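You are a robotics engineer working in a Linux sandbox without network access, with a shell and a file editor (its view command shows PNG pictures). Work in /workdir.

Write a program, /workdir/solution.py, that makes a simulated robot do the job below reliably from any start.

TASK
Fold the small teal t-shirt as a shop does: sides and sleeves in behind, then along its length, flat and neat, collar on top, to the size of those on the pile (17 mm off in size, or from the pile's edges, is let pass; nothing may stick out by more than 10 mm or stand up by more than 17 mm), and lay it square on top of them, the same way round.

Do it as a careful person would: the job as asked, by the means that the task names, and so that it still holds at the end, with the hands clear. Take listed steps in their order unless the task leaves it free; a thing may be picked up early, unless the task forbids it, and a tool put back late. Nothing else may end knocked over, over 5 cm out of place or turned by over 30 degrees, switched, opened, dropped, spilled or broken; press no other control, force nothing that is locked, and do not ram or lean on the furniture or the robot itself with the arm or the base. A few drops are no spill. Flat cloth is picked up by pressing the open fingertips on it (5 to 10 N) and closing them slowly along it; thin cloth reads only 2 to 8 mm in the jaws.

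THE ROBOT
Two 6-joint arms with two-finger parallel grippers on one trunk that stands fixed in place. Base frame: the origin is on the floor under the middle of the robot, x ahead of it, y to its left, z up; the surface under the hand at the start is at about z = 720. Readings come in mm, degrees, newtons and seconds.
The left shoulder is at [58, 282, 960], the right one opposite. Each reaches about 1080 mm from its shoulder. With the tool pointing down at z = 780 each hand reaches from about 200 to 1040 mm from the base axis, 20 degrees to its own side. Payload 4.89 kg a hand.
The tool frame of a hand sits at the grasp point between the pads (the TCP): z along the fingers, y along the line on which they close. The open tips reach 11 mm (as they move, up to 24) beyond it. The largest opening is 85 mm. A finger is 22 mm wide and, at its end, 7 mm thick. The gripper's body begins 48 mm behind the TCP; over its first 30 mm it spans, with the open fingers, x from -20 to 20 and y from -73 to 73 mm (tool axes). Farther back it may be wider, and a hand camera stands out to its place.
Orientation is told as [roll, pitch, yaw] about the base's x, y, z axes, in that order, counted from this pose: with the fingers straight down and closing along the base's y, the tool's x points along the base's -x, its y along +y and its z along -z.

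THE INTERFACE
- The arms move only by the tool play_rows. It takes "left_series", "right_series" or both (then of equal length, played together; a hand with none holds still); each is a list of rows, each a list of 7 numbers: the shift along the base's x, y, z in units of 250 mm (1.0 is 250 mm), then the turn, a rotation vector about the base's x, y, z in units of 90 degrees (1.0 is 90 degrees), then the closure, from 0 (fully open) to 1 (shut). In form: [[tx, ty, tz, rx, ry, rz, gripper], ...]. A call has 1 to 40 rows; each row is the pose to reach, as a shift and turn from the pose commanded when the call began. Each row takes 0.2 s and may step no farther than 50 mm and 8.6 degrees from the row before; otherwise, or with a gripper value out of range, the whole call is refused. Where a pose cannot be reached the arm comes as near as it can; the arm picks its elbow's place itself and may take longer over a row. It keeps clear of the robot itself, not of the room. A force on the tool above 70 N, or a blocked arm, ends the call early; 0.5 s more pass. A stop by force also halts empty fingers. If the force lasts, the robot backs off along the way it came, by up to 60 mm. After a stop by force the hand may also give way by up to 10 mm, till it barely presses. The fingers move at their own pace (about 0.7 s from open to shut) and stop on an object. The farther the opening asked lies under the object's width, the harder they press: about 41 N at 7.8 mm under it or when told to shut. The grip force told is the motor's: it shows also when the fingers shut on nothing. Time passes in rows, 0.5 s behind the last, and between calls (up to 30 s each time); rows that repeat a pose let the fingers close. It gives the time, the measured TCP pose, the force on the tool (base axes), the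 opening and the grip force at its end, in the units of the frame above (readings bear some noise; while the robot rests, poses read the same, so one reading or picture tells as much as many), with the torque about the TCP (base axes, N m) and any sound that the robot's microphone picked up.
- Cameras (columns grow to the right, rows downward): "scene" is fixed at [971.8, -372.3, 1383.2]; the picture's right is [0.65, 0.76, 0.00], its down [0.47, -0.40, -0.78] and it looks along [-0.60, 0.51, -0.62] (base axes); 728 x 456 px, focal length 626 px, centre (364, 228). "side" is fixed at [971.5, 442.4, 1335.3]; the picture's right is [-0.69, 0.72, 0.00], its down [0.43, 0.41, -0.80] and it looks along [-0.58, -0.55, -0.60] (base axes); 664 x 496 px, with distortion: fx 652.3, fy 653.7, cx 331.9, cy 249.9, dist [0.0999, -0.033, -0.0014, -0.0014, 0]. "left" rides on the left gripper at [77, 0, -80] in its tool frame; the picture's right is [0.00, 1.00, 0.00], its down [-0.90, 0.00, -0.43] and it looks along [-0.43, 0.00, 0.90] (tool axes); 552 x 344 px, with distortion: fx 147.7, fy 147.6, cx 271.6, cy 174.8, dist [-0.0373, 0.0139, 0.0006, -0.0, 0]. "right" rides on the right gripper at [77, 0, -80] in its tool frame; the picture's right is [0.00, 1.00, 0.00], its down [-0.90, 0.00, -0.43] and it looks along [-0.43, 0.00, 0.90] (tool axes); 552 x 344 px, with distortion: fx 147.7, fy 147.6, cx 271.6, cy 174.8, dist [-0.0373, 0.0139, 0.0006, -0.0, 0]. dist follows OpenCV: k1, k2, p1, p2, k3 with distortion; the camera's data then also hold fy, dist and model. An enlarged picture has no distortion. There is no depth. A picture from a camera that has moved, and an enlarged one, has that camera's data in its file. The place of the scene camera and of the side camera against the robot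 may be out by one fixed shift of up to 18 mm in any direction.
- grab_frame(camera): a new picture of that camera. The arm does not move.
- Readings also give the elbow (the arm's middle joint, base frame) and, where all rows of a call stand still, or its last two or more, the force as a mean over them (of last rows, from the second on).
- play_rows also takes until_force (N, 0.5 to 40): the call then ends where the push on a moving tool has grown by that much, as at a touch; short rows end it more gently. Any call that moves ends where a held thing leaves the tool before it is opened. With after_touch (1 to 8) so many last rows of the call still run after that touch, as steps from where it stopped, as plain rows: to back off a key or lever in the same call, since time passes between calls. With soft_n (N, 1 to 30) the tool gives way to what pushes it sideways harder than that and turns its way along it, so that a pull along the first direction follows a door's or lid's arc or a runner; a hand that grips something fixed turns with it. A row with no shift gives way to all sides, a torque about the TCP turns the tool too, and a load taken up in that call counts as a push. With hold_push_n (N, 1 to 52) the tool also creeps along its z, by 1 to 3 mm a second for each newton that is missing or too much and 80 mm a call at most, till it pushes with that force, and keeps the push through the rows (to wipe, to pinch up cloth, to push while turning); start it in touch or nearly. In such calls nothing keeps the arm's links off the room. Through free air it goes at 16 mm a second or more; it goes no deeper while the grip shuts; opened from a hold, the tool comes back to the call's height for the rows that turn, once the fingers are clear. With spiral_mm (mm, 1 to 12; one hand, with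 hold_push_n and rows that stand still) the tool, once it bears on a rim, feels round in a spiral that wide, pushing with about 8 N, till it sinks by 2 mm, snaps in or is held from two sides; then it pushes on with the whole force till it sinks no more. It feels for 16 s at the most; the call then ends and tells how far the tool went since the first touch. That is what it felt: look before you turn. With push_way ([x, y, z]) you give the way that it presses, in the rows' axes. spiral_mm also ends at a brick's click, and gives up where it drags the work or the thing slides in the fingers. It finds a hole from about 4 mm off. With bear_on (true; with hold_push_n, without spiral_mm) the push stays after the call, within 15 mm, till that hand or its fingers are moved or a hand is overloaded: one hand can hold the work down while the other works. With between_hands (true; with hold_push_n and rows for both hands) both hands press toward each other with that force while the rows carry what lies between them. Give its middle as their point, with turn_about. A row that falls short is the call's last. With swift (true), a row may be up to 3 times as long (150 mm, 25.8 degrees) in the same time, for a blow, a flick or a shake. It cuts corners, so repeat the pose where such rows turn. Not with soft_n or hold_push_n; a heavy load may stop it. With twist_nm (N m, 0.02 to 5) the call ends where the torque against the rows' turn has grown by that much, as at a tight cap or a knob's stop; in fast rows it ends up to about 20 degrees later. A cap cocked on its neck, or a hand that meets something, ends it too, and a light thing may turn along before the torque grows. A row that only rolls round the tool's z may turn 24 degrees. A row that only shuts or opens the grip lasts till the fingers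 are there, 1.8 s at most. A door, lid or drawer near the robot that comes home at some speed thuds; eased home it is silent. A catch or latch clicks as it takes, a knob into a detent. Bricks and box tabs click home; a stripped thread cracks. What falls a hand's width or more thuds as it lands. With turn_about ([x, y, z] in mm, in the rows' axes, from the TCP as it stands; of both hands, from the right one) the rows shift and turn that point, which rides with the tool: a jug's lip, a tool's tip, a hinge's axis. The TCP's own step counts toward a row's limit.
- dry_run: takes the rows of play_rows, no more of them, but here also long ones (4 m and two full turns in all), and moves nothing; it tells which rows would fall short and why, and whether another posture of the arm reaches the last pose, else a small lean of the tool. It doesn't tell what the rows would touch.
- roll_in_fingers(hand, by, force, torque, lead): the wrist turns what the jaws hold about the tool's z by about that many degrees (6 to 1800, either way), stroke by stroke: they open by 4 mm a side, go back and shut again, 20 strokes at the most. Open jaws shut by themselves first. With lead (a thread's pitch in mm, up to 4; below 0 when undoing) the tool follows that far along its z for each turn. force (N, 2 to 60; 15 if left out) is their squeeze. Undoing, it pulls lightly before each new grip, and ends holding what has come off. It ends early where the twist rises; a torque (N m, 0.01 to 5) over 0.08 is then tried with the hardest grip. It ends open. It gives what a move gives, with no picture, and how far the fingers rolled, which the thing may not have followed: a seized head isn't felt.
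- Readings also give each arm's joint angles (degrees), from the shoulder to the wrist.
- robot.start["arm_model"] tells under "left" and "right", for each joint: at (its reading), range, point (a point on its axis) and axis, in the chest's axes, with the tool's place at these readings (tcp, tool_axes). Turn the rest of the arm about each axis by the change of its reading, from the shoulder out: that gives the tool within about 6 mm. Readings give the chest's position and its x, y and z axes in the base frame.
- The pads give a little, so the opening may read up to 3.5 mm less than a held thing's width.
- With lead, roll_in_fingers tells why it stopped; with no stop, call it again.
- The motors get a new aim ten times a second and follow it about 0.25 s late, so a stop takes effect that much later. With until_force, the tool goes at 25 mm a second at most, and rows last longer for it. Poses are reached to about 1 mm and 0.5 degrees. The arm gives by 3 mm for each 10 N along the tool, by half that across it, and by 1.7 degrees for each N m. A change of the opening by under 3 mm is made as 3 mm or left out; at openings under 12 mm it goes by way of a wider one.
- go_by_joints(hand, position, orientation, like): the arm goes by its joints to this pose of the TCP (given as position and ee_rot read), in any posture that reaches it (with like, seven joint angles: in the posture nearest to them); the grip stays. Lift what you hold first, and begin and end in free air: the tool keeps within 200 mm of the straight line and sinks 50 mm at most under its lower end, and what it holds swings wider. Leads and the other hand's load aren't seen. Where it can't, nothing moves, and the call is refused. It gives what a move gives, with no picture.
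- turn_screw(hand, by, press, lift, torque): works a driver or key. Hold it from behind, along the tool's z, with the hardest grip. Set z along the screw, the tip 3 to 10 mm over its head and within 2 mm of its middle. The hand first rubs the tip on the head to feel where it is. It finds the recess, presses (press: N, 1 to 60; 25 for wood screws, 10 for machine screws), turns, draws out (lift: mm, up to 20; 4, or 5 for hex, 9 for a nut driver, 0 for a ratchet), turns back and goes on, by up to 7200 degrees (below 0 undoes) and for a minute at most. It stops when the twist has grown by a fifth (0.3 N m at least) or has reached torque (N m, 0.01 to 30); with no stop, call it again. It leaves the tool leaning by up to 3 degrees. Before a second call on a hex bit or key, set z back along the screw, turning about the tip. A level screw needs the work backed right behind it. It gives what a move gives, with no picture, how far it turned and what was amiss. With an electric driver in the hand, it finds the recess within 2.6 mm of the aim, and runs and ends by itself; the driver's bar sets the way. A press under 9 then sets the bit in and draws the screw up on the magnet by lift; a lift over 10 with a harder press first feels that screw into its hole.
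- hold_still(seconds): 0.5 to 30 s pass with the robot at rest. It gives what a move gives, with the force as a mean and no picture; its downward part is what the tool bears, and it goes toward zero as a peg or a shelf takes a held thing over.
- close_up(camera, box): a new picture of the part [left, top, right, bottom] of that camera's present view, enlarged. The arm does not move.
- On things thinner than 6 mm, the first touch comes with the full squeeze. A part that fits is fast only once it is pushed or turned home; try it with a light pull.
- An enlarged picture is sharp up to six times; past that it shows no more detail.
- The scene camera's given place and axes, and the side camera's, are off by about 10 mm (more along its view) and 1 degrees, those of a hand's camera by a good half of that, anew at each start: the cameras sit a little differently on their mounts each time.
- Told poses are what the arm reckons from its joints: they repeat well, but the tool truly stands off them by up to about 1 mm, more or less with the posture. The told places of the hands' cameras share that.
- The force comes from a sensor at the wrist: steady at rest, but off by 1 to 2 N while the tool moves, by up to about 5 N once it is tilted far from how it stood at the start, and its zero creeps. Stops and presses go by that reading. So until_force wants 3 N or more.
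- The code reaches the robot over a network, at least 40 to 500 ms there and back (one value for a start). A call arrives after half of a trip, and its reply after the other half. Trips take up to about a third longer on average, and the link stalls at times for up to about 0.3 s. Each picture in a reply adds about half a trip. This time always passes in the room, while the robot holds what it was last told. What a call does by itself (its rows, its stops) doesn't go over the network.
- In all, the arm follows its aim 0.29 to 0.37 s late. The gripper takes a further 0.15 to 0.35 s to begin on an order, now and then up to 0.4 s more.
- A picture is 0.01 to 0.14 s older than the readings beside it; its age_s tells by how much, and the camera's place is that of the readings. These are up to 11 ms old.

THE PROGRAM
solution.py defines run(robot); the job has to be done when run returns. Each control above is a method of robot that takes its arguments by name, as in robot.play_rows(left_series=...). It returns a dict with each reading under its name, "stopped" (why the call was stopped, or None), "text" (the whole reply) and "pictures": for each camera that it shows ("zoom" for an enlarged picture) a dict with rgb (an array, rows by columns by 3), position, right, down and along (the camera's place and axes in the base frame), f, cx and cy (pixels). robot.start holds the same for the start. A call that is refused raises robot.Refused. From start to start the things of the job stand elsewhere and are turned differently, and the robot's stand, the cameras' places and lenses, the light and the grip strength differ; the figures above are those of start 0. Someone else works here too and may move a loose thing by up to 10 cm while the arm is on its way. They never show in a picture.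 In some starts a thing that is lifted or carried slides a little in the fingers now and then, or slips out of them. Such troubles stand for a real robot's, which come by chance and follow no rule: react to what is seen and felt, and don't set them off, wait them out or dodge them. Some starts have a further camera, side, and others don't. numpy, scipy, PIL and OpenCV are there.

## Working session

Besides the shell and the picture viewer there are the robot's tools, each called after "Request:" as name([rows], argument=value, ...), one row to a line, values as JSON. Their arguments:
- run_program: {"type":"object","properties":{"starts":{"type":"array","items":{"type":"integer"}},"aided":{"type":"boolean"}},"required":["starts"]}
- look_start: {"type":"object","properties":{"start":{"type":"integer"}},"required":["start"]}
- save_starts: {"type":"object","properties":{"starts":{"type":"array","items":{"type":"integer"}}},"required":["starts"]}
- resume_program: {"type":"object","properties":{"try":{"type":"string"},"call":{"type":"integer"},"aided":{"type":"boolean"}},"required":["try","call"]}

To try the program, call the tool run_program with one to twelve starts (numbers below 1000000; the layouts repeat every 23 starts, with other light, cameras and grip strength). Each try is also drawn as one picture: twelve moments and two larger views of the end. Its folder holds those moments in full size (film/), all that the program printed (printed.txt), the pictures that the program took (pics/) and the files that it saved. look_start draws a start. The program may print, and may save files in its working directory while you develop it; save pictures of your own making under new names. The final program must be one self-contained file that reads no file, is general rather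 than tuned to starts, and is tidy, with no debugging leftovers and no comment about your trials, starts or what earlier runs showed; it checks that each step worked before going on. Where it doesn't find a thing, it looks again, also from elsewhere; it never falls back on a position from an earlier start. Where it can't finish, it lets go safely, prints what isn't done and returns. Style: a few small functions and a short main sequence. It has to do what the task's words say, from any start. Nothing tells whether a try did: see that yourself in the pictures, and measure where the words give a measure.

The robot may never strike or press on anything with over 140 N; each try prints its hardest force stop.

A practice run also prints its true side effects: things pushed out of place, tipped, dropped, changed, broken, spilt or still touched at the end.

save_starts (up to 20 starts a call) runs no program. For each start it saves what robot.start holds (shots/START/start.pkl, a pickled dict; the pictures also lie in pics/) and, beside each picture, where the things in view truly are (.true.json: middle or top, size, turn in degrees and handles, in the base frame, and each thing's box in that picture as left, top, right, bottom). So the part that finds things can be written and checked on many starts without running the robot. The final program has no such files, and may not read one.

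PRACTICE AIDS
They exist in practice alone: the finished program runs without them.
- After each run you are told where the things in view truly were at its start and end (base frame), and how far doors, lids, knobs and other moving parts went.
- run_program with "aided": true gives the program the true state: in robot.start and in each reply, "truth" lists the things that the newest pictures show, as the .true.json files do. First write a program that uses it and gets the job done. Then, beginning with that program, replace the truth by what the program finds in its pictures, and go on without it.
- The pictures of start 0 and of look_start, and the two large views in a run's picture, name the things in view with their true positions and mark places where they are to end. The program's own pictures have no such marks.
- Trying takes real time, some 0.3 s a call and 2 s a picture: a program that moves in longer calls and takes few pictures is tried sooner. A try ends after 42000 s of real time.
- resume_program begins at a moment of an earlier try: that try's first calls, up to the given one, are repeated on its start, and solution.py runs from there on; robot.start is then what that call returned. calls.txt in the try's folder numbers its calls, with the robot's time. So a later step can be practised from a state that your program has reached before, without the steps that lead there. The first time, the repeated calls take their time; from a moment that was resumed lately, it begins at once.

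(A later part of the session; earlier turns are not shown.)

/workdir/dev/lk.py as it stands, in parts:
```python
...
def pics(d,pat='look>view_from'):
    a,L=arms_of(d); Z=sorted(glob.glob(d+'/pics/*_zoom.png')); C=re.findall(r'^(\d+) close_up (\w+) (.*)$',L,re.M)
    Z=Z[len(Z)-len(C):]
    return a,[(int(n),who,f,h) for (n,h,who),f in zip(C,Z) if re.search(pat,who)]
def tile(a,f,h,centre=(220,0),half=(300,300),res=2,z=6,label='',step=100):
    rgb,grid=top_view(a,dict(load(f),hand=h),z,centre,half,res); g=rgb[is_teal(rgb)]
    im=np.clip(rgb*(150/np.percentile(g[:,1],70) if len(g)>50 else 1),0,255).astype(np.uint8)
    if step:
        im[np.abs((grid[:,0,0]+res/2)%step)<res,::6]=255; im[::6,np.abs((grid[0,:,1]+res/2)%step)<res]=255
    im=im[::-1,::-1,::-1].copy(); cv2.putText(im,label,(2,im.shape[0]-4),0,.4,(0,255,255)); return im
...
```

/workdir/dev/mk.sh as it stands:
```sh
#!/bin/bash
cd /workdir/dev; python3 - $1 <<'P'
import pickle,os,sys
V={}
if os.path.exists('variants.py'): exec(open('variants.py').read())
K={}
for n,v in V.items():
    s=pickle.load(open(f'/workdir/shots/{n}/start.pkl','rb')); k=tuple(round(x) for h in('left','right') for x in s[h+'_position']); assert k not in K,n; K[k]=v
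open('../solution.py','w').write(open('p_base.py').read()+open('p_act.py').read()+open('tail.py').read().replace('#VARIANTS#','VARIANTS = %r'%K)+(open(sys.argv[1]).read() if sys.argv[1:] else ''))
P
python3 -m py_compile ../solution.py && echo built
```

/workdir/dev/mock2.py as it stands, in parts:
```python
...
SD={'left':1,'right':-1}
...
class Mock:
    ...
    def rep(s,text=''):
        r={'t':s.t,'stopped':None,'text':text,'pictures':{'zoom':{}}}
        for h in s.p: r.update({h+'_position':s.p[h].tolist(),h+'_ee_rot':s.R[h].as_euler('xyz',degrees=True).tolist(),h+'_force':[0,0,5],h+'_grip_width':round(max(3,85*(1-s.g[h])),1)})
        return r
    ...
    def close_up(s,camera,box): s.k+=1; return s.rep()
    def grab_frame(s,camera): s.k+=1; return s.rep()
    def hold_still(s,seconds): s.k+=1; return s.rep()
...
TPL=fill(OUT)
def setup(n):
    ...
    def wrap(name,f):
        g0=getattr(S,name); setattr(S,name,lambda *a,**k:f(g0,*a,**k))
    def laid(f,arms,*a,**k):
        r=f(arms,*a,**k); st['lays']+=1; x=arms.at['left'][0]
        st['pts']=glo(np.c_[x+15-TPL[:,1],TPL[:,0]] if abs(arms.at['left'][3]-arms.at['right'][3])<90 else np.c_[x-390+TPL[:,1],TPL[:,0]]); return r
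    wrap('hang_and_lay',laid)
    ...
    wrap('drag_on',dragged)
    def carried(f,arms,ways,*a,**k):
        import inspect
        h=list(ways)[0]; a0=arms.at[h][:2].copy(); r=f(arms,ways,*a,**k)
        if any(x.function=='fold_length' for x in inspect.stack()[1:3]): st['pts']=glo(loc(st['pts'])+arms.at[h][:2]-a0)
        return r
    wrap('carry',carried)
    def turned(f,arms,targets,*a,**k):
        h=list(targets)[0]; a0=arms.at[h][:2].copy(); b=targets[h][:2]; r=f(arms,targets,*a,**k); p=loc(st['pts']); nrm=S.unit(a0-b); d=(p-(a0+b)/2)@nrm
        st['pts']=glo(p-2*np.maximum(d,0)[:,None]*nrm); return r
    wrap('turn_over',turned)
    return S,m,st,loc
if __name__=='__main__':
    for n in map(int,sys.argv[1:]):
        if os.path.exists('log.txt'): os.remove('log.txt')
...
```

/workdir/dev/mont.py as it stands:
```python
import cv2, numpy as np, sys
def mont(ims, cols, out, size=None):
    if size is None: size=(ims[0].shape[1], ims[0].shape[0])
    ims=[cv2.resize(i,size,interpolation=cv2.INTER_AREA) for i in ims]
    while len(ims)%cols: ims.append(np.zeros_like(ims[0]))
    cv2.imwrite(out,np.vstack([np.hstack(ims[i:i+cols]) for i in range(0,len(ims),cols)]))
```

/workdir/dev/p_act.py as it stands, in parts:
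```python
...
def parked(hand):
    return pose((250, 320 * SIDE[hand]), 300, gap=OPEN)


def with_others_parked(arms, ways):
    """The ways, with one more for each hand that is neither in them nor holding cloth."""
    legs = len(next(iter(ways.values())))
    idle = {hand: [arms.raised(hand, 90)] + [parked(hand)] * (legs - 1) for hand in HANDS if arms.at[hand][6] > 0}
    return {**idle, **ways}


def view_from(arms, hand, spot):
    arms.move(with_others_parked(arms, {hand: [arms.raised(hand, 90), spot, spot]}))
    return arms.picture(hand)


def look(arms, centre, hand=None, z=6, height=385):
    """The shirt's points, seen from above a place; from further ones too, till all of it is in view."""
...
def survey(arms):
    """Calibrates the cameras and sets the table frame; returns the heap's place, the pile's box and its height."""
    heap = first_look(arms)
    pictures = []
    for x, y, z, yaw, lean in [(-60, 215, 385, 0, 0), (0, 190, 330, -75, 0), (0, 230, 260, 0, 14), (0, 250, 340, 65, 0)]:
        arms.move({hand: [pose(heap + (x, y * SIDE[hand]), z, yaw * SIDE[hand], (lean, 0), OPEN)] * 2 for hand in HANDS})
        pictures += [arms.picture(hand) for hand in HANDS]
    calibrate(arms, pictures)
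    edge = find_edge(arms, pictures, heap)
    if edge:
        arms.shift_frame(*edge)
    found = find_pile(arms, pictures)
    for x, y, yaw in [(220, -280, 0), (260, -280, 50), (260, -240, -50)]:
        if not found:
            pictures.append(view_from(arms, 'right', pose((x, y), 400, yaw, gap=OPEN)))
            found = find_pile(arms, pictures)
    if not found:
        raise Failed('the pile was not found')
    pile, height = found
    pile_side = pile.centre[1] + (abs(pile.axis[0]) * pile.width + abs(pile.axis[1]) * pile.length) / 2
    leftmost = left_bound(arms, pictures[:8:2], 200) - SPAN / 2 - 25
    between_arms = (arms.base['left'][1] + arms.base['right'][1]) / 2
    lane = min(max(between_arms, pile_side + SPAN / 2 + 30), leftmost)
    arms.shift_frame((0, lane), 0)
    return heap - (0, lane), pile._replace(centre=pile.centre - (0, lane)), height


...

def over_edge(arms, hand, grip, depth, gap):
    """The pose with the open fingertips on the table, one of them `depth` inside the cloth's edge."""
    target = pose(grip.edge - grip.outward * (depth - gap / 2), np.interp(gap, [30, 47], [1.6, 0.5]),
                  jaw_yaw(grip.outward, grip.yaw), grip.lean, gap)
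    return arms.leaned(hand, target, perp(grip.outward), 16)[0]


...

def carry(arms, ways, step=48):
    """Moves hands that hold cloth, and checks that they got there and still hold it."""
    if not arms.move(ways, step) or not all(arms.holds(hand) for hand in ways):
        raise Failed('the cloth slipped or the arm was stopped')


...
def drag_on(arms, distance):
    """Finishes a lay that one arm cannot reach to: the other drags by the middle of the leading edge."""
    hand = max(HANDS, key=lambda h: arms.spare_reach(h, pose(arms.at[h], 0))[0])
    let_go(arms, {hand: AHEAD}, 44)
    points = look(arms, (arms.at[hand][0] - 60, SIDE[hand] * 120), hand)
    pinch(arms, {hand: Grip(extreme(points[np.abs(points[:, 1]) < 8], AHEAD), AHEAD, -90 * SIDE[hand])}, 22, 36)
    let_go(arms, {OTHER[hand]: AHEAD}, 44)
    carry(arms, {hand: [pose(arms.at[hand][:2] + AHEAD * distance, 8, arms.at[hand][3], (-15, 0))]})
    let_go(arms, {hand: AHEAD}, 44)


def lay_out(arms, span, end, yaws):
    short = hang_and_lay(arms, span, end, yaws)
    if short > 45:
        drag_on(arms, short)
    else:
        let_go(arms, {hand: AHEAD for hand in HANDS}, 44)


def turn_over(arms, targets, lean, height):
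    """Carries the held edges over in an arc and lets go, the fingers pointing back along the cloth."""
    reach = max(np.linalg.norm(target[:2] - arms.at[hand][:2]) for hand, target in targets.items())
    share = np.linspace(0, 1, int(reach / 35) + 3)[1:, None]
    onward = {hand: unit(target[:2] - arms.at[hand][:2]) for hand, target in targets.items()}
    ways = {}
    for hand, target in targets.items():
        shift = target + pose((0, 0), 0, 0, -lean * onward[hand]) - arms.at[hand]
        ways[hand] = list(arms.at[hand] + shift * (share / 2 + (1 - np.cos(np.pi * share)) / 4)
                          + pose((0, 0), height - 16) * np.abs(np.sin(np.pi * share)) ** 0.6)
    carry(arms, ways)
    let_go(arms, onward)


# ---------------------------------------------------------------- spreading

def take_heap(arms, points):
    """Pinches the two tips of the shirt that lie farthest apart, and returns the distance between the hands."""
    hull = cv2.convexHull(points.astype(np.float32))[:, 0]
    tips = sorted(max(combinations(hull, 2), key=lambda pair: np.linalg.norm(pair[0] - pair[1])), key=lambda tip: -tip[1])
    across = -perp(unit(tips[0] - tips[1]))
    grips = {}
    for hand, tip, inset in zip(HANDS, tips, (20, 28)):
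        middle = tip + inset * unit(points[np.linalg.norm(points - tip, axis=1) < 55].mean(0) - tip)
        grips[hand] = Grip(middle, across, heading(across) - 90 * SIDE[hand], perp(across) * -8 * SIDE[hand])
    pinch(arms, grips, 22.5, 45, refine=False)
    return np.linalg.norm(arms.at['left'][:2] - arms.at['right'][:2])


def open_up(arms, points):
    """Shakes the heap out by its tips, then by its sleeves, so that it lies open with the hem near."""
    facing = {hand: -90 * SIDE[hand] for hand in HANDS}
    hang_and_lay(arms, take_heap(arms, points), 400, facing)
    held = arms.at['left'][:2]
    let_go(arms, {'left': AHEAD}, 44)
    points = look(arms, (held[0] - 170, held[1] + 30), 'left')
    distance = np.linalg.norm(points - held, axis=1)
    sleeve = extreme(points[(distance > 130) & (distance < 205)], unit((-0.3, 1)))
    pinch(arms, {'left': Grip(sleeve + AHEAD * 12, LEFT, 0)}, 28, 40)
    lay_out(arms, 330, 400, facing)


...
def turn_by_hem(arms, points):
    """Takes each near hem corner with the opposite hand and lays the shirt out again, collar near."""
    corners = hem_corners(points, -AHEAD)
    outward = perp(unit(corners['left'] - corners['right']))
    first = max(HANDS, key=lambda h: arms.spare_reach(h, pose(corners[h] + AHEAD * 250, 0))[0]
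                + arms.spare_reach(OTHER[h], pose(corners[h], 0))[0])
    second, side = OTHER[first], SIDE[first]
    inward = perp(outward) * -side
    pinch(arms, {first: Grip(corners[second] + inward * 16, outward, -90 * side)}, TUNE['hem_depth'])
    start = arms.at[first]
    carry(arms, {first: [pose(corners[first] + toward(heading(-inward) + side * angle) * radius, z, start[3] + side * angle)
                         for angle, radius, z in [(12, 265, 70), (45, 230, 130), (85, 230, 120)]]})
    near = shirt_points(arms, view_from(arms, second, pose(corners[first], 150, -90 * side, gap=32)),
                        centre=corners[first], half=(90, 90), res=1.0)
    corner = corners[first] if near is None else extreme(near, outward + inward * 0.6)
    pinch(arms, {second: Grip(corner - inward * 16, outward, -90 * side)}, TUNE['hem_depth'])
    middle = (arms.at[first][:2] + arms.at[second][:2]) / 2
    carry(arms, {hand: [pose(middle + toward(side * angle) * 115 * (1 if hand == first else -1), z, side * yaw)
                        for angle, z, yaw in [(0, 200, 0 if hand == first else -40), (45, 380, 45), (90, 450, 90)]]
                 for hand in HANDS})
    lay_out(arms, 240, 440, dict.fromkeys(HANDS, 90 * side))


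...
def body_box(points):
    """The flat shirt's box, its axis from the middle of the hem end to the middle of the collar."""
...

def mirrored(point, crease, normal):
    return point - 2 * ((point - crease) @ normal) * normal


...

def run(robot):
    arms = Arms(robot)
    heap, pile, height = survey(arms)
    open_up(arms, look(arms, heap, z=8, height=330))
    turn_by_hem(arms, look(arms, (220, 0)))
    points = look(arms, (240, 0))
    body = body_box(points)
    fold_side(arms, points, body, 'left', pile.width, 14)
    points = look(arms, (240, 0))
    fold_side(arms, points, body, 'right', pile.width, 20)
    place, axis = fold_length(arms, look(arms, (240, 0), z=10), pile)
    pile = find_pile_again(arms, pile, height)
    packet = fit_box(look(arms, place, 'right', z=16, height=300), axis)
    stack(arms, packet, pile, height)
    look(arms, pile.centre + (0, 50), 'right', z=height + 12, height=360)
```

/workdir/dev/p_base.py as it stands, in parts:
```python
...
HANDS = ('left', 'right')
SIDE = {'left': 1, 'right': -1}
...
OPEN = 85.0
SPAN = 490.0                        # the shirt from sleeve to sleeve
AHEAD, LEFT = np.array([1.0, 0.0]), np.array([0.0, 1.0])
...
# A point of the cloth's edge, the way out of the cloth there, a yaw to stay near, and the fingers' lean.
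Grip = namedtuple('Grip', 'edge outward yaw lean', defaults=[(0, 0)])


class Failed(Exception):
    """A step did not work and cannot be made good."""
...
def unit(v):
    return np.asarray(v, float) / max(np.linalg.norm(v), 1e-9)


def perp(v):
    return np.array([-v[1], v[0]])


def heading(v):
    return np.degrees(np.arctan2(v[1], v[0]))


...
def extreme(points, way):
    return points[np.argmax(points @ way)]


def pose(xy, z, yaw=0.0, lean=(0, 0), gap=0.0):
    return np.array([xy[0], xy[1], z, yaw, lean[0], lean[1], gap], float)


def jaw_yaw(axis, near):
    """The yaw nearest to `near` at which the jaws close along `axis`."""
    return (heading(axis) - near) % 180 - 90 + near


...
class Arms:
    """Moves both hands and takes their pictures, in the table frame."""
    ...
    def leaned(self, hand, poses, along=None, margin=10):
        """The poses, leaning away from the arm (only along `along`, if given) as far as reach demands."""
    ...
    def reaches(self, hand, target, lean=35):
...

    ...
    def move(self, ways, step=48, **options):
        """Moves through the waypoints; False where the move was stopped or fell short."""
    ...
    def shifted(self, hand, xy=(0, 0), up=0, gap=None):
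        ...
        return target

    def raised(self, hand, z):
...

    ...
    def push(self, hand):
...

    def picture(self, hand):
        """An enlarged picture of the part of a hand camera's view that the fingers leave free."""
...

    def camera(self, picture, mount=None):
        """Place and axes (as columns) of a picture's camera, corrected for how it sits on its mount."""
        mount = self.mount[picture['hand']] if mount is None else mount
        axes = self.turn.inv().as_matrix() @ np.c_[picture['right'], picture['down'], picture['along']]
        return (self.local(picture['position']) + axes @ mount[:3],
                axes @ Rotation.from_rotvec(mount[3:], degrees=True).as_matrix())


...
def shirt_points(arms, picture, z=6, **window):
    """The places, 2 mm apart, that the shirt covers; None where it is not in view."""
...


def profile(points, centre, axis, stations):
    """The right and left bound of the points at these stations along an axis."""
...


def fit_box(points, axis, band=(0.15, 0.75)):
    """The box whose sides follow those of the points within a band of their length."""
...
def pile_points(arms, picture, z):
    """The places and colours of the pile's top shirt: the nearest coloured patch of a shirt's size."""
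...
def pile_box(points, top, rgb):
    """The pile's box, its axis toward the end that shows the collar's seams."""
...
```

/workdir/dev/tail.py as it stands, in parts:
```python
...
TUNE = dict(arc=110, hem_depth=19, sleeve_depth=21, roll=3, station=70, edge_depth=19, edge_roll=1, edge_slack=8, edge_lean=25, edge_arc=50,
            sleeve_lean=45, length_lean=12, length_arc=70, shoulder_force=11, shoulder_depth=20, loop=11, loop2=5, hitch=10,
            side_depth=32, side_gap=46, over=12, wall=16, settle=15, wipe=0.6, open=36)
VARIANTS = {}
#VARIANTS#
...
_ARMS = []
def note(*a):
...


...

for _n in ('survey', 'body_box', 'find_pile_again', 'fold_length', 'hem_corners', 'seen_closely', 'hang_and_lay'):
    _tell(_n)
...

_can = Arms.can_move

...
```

```bash
cd /workdir/dev; cp p_act.py p_act_014.py; python3 - <<'E'
s=open('p_act.py').read()
a=s.index('def over_edge'); b=s.index('def carry(')
s=s[:a]+'''def over_edge(arms, hand, grip, bite):
    """The pose with the open fingertips pressed down, one on the table and one inside the cloth's edge."""
    lean = grip.lean - grip.outward * bite.tilt
    z = np.interp(bite.gap, [30, 47], [1.6, 0.5]) - 0.4 * min(bite.tilt, 5)
    target = pose(grip.edge - grip.outward * (bite.depth - bite.gap / 2), z, jaw_yaw(grip.outward, grip.yaw), lean, bite.gap)
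    target = arms.leaned(hand, target, perp(grip.outward), 16)[0]
    stretch = target[4:6] - lean
    return target + pose(unit(stretch) * min(6, np.linalg.norm(stretch) / 2), 0)    # it stands on a corner of the fingers


def seen_closely(arms, hand, grip):
    """The grip, set on the cloth's edge or corner as the hovering hand sees it."""
    points = shirt_points(arms, arms.picture(hand), centre=grip.edge, half=(70, 70), res=1.0)
    if points is not None:
        ahead, aside = (points - grip.edge) @ grip.outward, np.abs((points - grip.edge) @ perp(grip.outward))
        best = np.argmax(ahead - 0.6 * aside - 99 * (aside > 15))
        if abs(ahead[best]) < 30 and aside[best] <= 15:
            return grip._replace(edge=points[best])
    return grip


def pinch(arms, grips, bite, refine=True, slack=0):
    """Presses the open fingertips across the cloth's edge, shuts them and lifts a little; retries a miss."""
    for deeper in (0, 5, 10):
        hover = {hand: over_edge(arms, hand, grip, bite) + pose((0, 0), 110) for hand, grip in grips.items()}
        arms.move(with_others_parked(arms, {hand: [arms.raised(hand, 90), spot, spot] for hand, spot in hover.items()}))
        down = {hand: over_edge(arms, hand, seen_closely(arms, hand, grip) if refine else grip,
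                                bite._replace(depth=bite.depth + deeper, gap=bite.gap + deeper)) for hand, grip in grips.items()}
        arms.move({hand: [spot + pose((0, 0), 18), spot, spot] for hand, spot in down.items()}, step=[48, 11, 48])
        ease = {hand: (LEFT * -SIDE[hand] * slack, np.clip((arms.push(hand) - bite.force) * 0.33, -2.5, 3)) for hand in grips}
        arms.move({hand: [arms.shifted(hand, xy, up), arms.shifted(hand, xy, up, 0), arms.shifted(hand, xy, 17, 0)]
                   for hand, (xy, up) in ease.items()})
        grips = {hand: grip for hand, grip in grips.items() if not arms.holds(hand)}
        if not grips:
            return
    raise Failed('the cloth could not be pinched')


def let_go(arms, onward, gap=28, up=70):
    """Opens the hands and draws them off the cloth, each along its own way."""
    arms.move({hand: [arms.shifted(hand, gap=gap), arms.shifted(hand, way * 26, 6, gap), arms.shifted(hand, way * 34, up, gap)]
               for hand, way in onward.items()})


'''+s[b:]
s=s.replace("-90 * SIDE[hand])}, 22, 36)","-90 * SIDE[hand])}, HEM)")
s=s.replace("let_go(arms, {hand: AHEAD for hand in HANDS}, 44)","let_go(arms, {hand: AHEAD for hand in HANDS}, TUNE['lay_gap'], 150)")
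s=s.replace("pinch(arms, grips, 22.5, 45, refine=False)","pinch(arms, grips, HEAP, refine=False)")
s=s.replace("LEFT, 0)}, 28, 40)","LEFT, 0)}, LOOSE_SLEEVE)")
s=s.replace("TUNE['hem_depth'])","HEM._replace(**TUNE['hem']))")
s=s.replace("""    lay_out(arms, 240, 440, dict.fromkeys(HANDS, 90 * side))""","""    end = 440
    while end > 395 and not all(arms.reaches(hand, pose((end + 10, 85 * SIDE[hand]), 0), 24) for hand in HANDS):
        end -= 5
    lay_out(arms, 240, end, dict.fromkeys(HANDS, 90 * side))""")
a=s.index('def turn_over'); b=s.index('# ---------------------------------------------------------------- spreading')
s=s[:a]+'''def turn_over(arms, targets, height):
    """Carries the held edges over in an arc."""
    reach = max(np.linalg.norm(target[:2] - arms.at[hand][:2]) for hand, target in targets.items())
    share = np.linspace(0, 1, int(reach / 35) + 3)[1:, None]
    along, up = share / 2 + (1 - np.cos(np.pi * share)) / 4, pose((0, 0), height - 16) * np.abs(np.sin(np.pi * share)) ** 0.6
    carry(arms, {hand: list(arms.at[hand] + (target - arms.at[hand]) * along + up) for hand, target in targets.items()})


'''+s[b:]
a=s.index('def mirrored')
s=s[:a]+'''def side_bound(points, body, hand, station):
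    """How far out the cloth reaches on this hand's side, at a distance from the hem."""
    bounds = profile(points, body.centre, body.axis, station - body.length / 2 + np.arange(-15, 16, 5))
    return abs(np.median(bounds[:, int(hand == 'right')]))


def clearance(box, point):
    offset = point - box.centre
    return np.hypot(max(0, abs(offset @ box.axis) - box.length / 2), max(0, abs(offset @ perp(box.axis)) - box.width / 2))


def fold_side(arms, points, body, hand, creases, pile):
    """Turns one side over, first near the hem, then by its sleeve, to creases so far from the shirt's middle."""
    def place(station, out):
        return body.centre + body.axis * (station - body.length / 2) + outward * out

    outward = -perp(body.axis) * SIDE[hand]
    station = TUNE['station']
    edge = side_bound(points, body, hand, station)
    pinch(arms, {hand: Grip(place(station, edge), outward, 0)}, SIDE_EDGE._replace(**TUNE['edge']))
    target = place(station + TUNE['edge_slack'], 2 * creases[0] - edge + SIDE_EDGE.depth + TUNE['edge_roll'])
    turn_over(arms, {hand: pose(target, 16, arms.at[hand][3], outward * TUNE['edge_lean'])}, TUNE['edge_arc'])
    let_go(arms, {hand: -outward})

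    points = look(arms, body.centre, hand)
    tip = extreme(points[(points - body.centre) @ body.axis > 0.05 * body.length], outward)
    span, inset = (tip - body.centre) @ outward, max(0, 52 - clearance(pile, tip))
    pinch(arms, {hand: Grip(tip - outward * inset, outward, 0)}, SLEEVE._replace(**TUNE['sleeve']), refine=not inset)
    target = pose(place(TUNE['sleeve_station'], 2 * creases[1] - span + SLEEVE.depth + inset + 10), 24, arms.at[hand][3])
    turn_over(arms, {hand: target}, TUNE['arc'])
    near = shirt_points(arms, arms.wide_picture(hand), centre=place(345, creases[1]), half=(70, 70), res=1.0)
    excess = 0 if near is None else side_bound(near, body, hand, 345) + TUNE['flatten'] - creases[1]
    carry(arms, {hand: [target + pose(-outward * np.clip(2 * excess, 0, 70), 0, 0, outward * TUNE['sleeve_lean'])]})
    let_go(arms, {hand: -outward})


def fold_sides(arms, points, pile):
    """Folds both sides in, the second to the pile's width from the first."""
    body = body_box(points)
    widths = pile.width - np.array(TUNE['narrower'])
    fold_side(arms, points, body, 'left', widths / 2, pile)
    points = look(arms, body.centre)
    done = [side_bound(points, body, 'left', station) for station in (TUNE['station'], 345)]
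    fold_side(arms, points, body, 'right', widths - done, pile)


def fold_length(arms, points):
    """Turns the hem over onto the collar end, by its corners."""
    strip = fit_box(points, -AHEAD)
    sideways = {hand: -perp(strip.axis) * SIDE[hand] for hand in HANDS}
    corners = {hand: extreme(points, way - strip.axis) for hand, way in sideways.items()}
    pinch(arms, {hand: Grip(corners[hand], unit(way - strip.axis), -45 * SIDE[hand]) for hand, way in sideways.items()},
          CORNER._replace(**TUNE['corner']), slack=TUNE['slack'])
    apart = np.linalg.norm(arms.at['left'][:2] - arms.at['right'][:2])
    collar = strip.centre + strip.axis * (strip.length / 2 - TUNE['short'])
    onward = {hand: unit(way + strip.axis) for hand, way in sideways.items()}
    turn_over(arms, {hand: pose(collar + way * apart / 2, TUNE['length_z'], arms.at[hand][3] - 90 * SIDE[hand], onward[hand] * -TUNE['length_lean'])
                     for hand, way in sideways.items()}, TUNE['length_arc'])
    let_go(arms, onward)
    return strip.centre + strip.axis * strip.length / 4, -strip.axis


# ---------------------------------------------------------------- stacking

def find_pile_again(arms, pile, height):
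    for shift in [(0, 50), (-90, 90), (90, 90)]:
        found = pile_points(arms, view_from(arms, 'right', pose(pile.centre + shift, 380, gap=OPEN)), height - 14)
        if found:
            return pile_box(*found)
    raise Failed('the pile was not found again')


def stack(arms, packet, pile, height):
    """Lifts the folded shirt by its crease and lays it on the pile from the far edge, so that the collar comes on top."""
    def abreast(box, *stations):
        return {hand: [pose(box.centre + box.axis * (along + held[0]) + perp(box.axis) * held[1], z, heading(box.axis) - 90 * SIDE[hand],
                            box.axis * lean - perp(box.axis) * 5 * np.sign(held[1]) * (len(holds) - 1)) for along, z, lean in stations]
                for hand, held in holds.items()}

    def in_reach(along):
        return all(arms.reaches(hand, way[0], 49) for hand, way in abreast(pile, (along, height + 185, 20)).items())

    holds = {hand: np.array([0, TUNE['hold'] * SIDE[hand]]) for hand in HANDS}
    if not in_reach(100) or TUNE['one_hand']:
        holds = {'right': np.zeros(2)}
    pinch(arms, {hand: Grip(way[0][:2], packet.axis, way[0][3], way[0][4:6])
                 for hand, way in abreast(packet, (packet.length / 2, 0, 0)).items()}, CREASE._replace(**TUNE['crease']))
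    middle = np.mean([arms.at[hand][:2] for hand in holds], 0)
    holds = {hand: np.array([(arms.at[hand][:2] - middle) @ packet.axis, (arms.at[hand][:2] - packet.centre) @ perp(packet.axis)])
             for hand in holds}
    far = next((along for along in range(140, 100, -5) if in_reach(along)), 100)
    last = TUNE['fin'] - packet.length / 2
    carry(arms, abreast(packet, (80, 130, 0), (30, 250, 0), (30, height + 260, 0)), 35)
    carry(arms, abreast(pile, (far, height + 260, 20), (far, height + TUNE['comb'], 20)), [35, 20])
    carry(arms, abreast(pile, *[(last + TUNE['drag'] + 0.75 * up, height + up, lean) for up, lean in [(170, 25), (90, 35), (24, 45)]],
                        (last, height + 20, 45)), 22)
    let_go(arms, dict.fromkeys(holds, -pile.axis), 26)


def run(robot):
    arms = Arms(robot)
    heap, pile, height = survey(arms)
    open_up(arms, look(arms, heap, z=8, height=330))
    turn_by_hem(arms, look(arms, (220, 0)))
    fold_sides(arms, look(arms, (240, 0)), pile)
    place, axis = fold_length(arms, look(arms, (240, 0), z=10))
    pile = find_pile_again(arms, pile, height)
    packet = fit_box(look(arms, place, 'right', z=14, height=300), axis)
    stack(arms, packet, pile, height)
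    look(arms, pile.centre + (0, 30), 'right', z=height + 12, height=360)
'''
open('p_act.py','w').write(s)

s=open('p_base.py').read()
s=s.replace('''defaults=[(0, 0)])
''','''defaults=[np.zeros(2)])
# How far inside the edge the inner finger lands, the jaw gap, the tilt that lowers the outer finger, and the push.
Bite = namedtuple('Bite', 'depth gap tilt force')
HEAP = Bite(22.5, 45, 0, 7)
LOOSE_SLEEVE = Bite(28, 40, 0, 7)
HEM = Bite(20, 32, 5, 7)
SIDE_EDGE = Bite(19, 32, 2, 7)
SLEEVE = Bite(21, 32, 3, 7)
CORNER = Bite(26, 38, 7, 9)
CREASE = Bite(28, 40, 9, 10)
''')
s=s.replace('''    def camera(self, picture''','''    def wide_picture(self, hand):
        return dict(self.robot.grab_frame(camera=hand)['pictures'][hand], hand=hand)

    def camera(self, picture''')
s=s.replace("pile_side + SPAN / 2 + 30","pile_side + SPAN / 2 + 45")
open('p_base.py','w').write(s)

s=open('tail.py').read()
a=s.index('TUNE = '); b=s.index('VARIANTS = {}')
s=s[:a]+'''TUNE = dict(hem={}, edge={}, sleeve={}, corner={}, crease={}, lay_gap=32, station=80, edge_slack=8, edge_roll=-6, edge_lean=25, edge_arc=50,
            sleeve_station=322, arc=100, flatten=1, sleeve_lean=45, narrower=(11, 7), slack=11, short=18, length_z=26, length_lean=35, length_arc=140,
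            hold=66, one_hand=0, fin=15, comb=185, drag=20)
'''+s[b:]
s=s.replace("'hem_corners', 'seen_closely', 'hang_and_lay')","'hem_corners', 'seen_closely', 'hang_and_lay', 'side_bound')")
a=s.index('_can = Arms.can_move'); b=s.index('def run(robot):')
s=s[:a]+'''def _zoom(point, size=260):
    a = _ARMS[0]
    for cam in ('scene', 'side'):
        c = a.robot.start['pictures'].get(cam)
        if c and 'position' in c:
            d = a.turn.apply(point) + a.origin - c['position']
            u, v, w = [d @ np.array(c[k]) for k in ('right', 'down', 'along')]
            x, y, r = c['cx'] + c['f'] * u / w, c['cy'] + c['f'] * v / w, c['f'] * size / w
            H, W = c['rgb'].shape[:2]
            box = [int(max(0, x - r)), int(max(0, y - r * .8)), int(min(W, x + r)), int(min(H, y + r * .8))]
            if box[2] - box[0] > 40 and box[3] - box[1] > 40:
                try:
                    a.robot.close_up(camera=cam, box=box)
                except Exception as e:
                    note('zoom', e)


_carry = carry


def carry(arms, ways, *a):
    _carry(arms, ways, *a)
    who = [f.function for f in inspect.stack()[1:3]]
    if 'stack' in who or 'fold_length' in who:
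        p = np.mean([arms.at[h][:3] for h in ways], 0)
        _zoom(np.r_[p[:2] + (60 * (p[2] < 120), 0), max(p[2] - 110, 40)], 200)


_stack = stack


def stack(arms, packet, pile, height):
    note('   = packet', packet, pile, height)
    _stack(arms, packet, pile, height)
    arms.move({h: [parked(h)] for h in HANDS})
    _zoom(np.r_[pile.centre, height], 170)


'''+s[b:]
open('tail.py','w').write(s)

s=open('mock2.py').read()
s=s.replace("def grab_frame(s,camera): s.k+=1; return s.rep()","def grab_frame(s,camera): s.k+=1; return dict(s.rep(),pictures={camera:{}})")
a=s.index('    def carried(f'); b=s.index('    return S,m,st,loc')
s=s[:a]+'''    def turned(f,arms,targets,*a,**k):
        h=list(targets)[0]; a0=np.mean([arms.at[h][:2] for h in targets],0); b=np.mean([t[:2] for t in targets.values()],0); r=f(arms,targets,*a,**k); p=loc(st['pts'])
        if len(targets)==1 and a0[0]>250: return r
        nrm=np.array([0,SD[h]]) if len(targets)==1 else np.array([1,0]); d=p@nrm-(93 if len(targets)==1 else (a0+b)[0]/2)
        st['pts']=glo(p-2*np.maximum(d,0)[:,None]*nrm); return r
    wrap('turn_over',turned)
'''+s[b:]
s=s.replace("x-390+TPL[:,1]","x-390+TPL[:,1]").replace("np.c_[x+15-TPL[:,1],TPL[:,0]]","np.c_[x+10-TPL[:,1],TPL[:,0]]")
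open('mock2.py','w').write(s)
E
./mk.sh && python3 mock2.py $(seq 0 22) 2>&1 | cut -c1-230
```

```text
built
== 0 t 183 calls 119 origin [430.  93.] packet [218. 186.] 
   110 stack>stack {'wall right 2': (12, 14)}
   112 stack>stack {'wall right 2': (14, 0)}
== 1 t 180 calls 126 origin [430. 121.] packet [218. 186.] 
   102 fold_length>let_go {'chest left': (6, 3)}
   103 find_pile_again>view_from {'chest left': (6, 0)}
   118 stack>stack {'short near right': (97, 15), 'wall right 1': (-19, 15)}
   121 stack>stack>let_go {'short near right': (49, 2), 'wall right 1': (-73, 1), 'chest left': (5, 3)}
   122 <module>>stack {'short near right': (96, 0)}
== 2 t 180 calls 125 origin [430.  80.] packet [218. 186.] 
   101 fold_length>let_go {'short near left': (115, 2)}
   102 find_pile_again>view_from {'short near left': (117, 0)}
   114 stack>stack {'wall right 2': (9, 11)}
   117 stack>stack {'wall right 2': (8, 2), 'wall right 1': (-30, 15)}
   120 stack>stack>let_go {'wall right 1': (-40, 1), 'short near right': (123, 2)}
== 3 t 182 calls 120 origin [430.  79.] packet [218. 186.] 
   109 stack>stack {'wall right 2': (10, 12)}
   112 stack>stack {'wall right 2': (11, 0)}
== 4 t 184 calls 119 origin [430. 134.] packet [220. 186.] 
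   41 turn_by_hem>view_from {'arms53': (14, 10), 'arms54': (12, 11)}
== 5 t 185 calls 119 origin [430. 134.] packet [218. 186.] 
== 6 t 185 calls 121 origin [430. 134.] packet [218. 186.] 
   110 stack>stack {'wall right 1': (7, 13)}
   113 stack>stack {'wall right 1': (8, 0)}
== 7 t 186 calls 119 origin [430. 134.] packet [219. 186.] 
== 8 t 183 calls 122 origin [430. 108.] packet [218. 186.] 
   97 turn_over {'short near left': (123, 21)}
   98 fold_length>let_go {'short near left': (96, 1)}
   99 find_pile_again>view_from {'short near left': (108, 0)}
   111 stack>stack {'wall right 2': (15, 12), 'wall right 1': (-17, 13)}
   114 stack>stack {'wall right 1': (-29, 15), 'wall right 2': (-3, 11)}
   117 stack>stack>let_go {'wall right 1': (-31, 1), 'wall right 2': (-11, 2)}
   118 <module>>stack {'wall right 2': (-2, 0)}
== 9 t 189 calls 120 origin [430. 110.] packet [218. 186.] 
   110 stack>stack {'wall right 2': (-16, 16), 'wall right 1': (-41, 13)}
   112 stack>stack {'wall right 2': (-40, 15)}
   115 stack>stack>let_go {'wall right 2': (-45, 3)}
   116 <module>>stack {'wall right 2': (-34, 0)}
== 10 t 217 calls 140 origin [430. 101.] packet [218. 186.] 
   109 fold_sides>fold_side>let_go {'arms75': (15, 3)}
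   110 look>view_from {'arms75': (-1, 1), 'arms33': (11, 2)}
   112 fold_length>pinch {'short left': (-76, 9)}
   115 fold_length>pinch {'short left': (-92, 5)}
   116 fold_length>pinch {'short left': (-92, 0)}
   117 turn_over {'short left': (-74, 0), 'chest right': (-1, 22)}
   118 fold_length>let_go {'chest right': (-35, 3)}
   119 find_pile_again>view_from {'chest right': (-35, 0)}
   132 stack>stack {'short near right': (18, 15), 'wall right 1': (-127, 14)}
   135 stack>stack>let_go {'short near right': (18, 0), 'J6 right': (-179, 2)}
   136 <module>>stack {'short near right': (96, 1)}
== 11 t 177 calls 129 origin [430. 134.] packet [218. 186.] 
   108 turn_over {'chest right': (-16, 21), 'chest left': (5, 21)}
   109 fold_length>let_go {'chest left': (-20, 3), 'chest right': (-44, 3), 'short near right': (104, 3)}
   110 find_pile_again>view_from {'chest left': (-20, 0), 'short near right': (104, 0), 'chest right': (-44, 0)}
== 12 t 185 calls 121 origin [430. 107.] packet [218. 186.] 
   41 turn_by_hem>view_from {'arms53': (17, 10), 'arms54': (16, 11)}
   113 stack>stack {'wall right 2': (-7, 15)}
   117 <module>>stack {'wall right 2': (19, 2)}
== 13 t 187 calls 121 origin [430. 134.] packet [220. 186.] 
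   113 stack>stack {'wall right 2': (-85, 15), 'arms43': (17, 15)}
   116 stack>stack>let_go {'wall right 2': (-85, 0), 'arms43': (12, 2), 'wall right 3': (-15, 1), 'wall right 5': (-8, 3)}
   117 <module>>stack {'wall right 3': (-19, 0), 'wall right 2': (-70, 1)}
== 14 t 181 calls 126 origin [430.  98.] packet [218. 186.] 
   102 fold_length>let_go {'short near left': (108, 2)}
   103 find_pile_again>view_from {'short near left': (112, 0)}
   115 stack>stack {'wall right 2': (19, 11)}
   118 stack>stack {'wall right 2': (-6, 10), 'wall right 1': (-68, 15)}
   121 stack>stack>let_go {'wall right 1': (-89, 1), 'chest left': (5, 3), 'short near right': (99, 2)}
== 15 t 186 calls 120 origin [430. 134.] packet [218. 186.] 
   15 open_up>take_heap>pinch {'arms43': (7, 17)}
   97 fold_length>let_go {'J6 left': (-179, 3)}
   98 find_pile_again>view_from {'J6 left': (-179, 0)}
   110 stack>stack {'wall right 1': (-15, 11)}
   113 stack>stack {'wall right 1': (-75, 13), 'wall right 2': (-71, 15)}
   115 stack>stack>let_go {'wall right 2': (-85, 3)}
   116 <module>>stack {'wall right 2': (-74, 0)}
== 16 t 184 calls 121 origin [430. 134.] packet [218. 186.] 
   113 stack>stack {'wall right 2': (-28, 15)}
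   116 stack>stack>let_go {'wall right 2': (-28, 0)}
   117 <module>>stack {'wall right 2': (-13, 1)}
== 17 t 180 calls 126 origin [430. 134.] packet [218. 186.] 
   45 turn_by_hem>view_from {'arms35': (16, 10), 'arms45': (15, 11)}
   103 fold_length>let_go {'chest right': (13, 3), 'chest left': (17, 3)}
   104 find_pile_again>view_from {'chest left': (17, 0), 'chest right': (13, 0)}
== 18 t 183 calls 132 origin [430. 134.] packet [218. 186.] 
   18 hang_and_lay {'chest right': (-2, 11)}
   19 hang_and_lay {'chest right': (-21, 4)}
   25 hang_and_lay {'chest right': (-6, 0)}
   33 hang_and_lay {'chest right': (-51, 15)}
   34 hang_and_lay {'chest right': (-67, 4)}
   40 hang_and_lay {'chest right': (-51, 0)}
   49 turn_by_hem>view_from {'chest left': (17, 12), 'arms30': (7, 12)}
   51 turn_by_hem>pinch {'chest left': (14, 1), 'arms30': (7, 0)}
   53 turn_by_hem>pinch {'chest left': (14, 0)}
   54 turn_by_hem>pinch {'chest left': (14, 0)}
   55 turn_by_hem {'chest left': (16, 0), 'arms70': (-4, 4)}
   56 hang_and_lay {'chest right': (-20, 3)}
   57 hang_and_lay {'chest right': (-37, 4)}
   63 hang_and_lay {'chest right': (-21, 0)}
   81 fold_sides>fold_side {'arms30': (-71, 5)}
   82 fold_sides>fold_side>let_go {'arms30': (-89, 1)}
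   83 fold_sides>look>view_from {'arms30': (-65, 0)}
   95 fold_sides>fold_side>pinch {'short near right': (36, 3)}
   96 fold_sides>fold_side>pinch {'short near right': (35, 0)}
   97 turn_over {'short near right': (74, 0)}
   108 turn_over {'chest right': (-113, 21), 'short near right': (82, 19)}
   109 fold_length>let_go {'short near right': (71, 2), 'chest right': (-144, 3)}
   110 find_pile_again>view_from {'short near right': (65, 1), 'chest right': (-144, 0)}
   124 stack>stack {'short near right': (70, 10)}
   127 stack>stack>let_go {'short near right': (74, 2)}
   128 <module>>stack {'short near right': (106, 0)}
== 19 t 183 calls 120 origin [430. 100.] packet [218. 186.] 
   41 turn_by_hem>view_from {'arms35': (13, 10), 'arms45': (11, 11)}
== 20 t 186 calls 121 origin [430. 134.] packet [218. 186.] 
== 21 t 179 calls 126 origin [430. 127.] packet [218. 186.] 
   102 fold_length>let_go {'chest left': (5, 3)}
   103 find_pile_again>view_from {'chest left': (5, 0)}
== 22 t 183 calls 120 origin [430.  83.] packet [218. 186.] 
   41 turn_by_hem>view_from {'arms53': (15, 10), 'arms54': (13, 11)}
   112 stack>stack {'wall right 2': (-6, 10)}
   115 stack>stack>let_go {'arms43': (11, 3)}
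```

```bash
cd /workdir/dev; cat > t4.py <<'E'
from lk import *
ims=[]
for s in (0,13,15,6,11,1):
    a,P=pics(f'../runs/014_start{s}','find_pile_again')
    ims.append(tile(a,P[0][2],P[0][3],(250,-450),(400,400),2,0,f's{s}'))
for s in (13,15):
    ims.append(cv2.resize(cv2.imread(sorted(glob.glob(f'../shots/{s}/pics/*side.png')+glob.glob(f'../shots/{s}/pics/*scene.png'))[-1]),(400,300)))
mont(ims,4,'v.png',(400,400))
E
python3 t4.py
```

```text
(no output)
```

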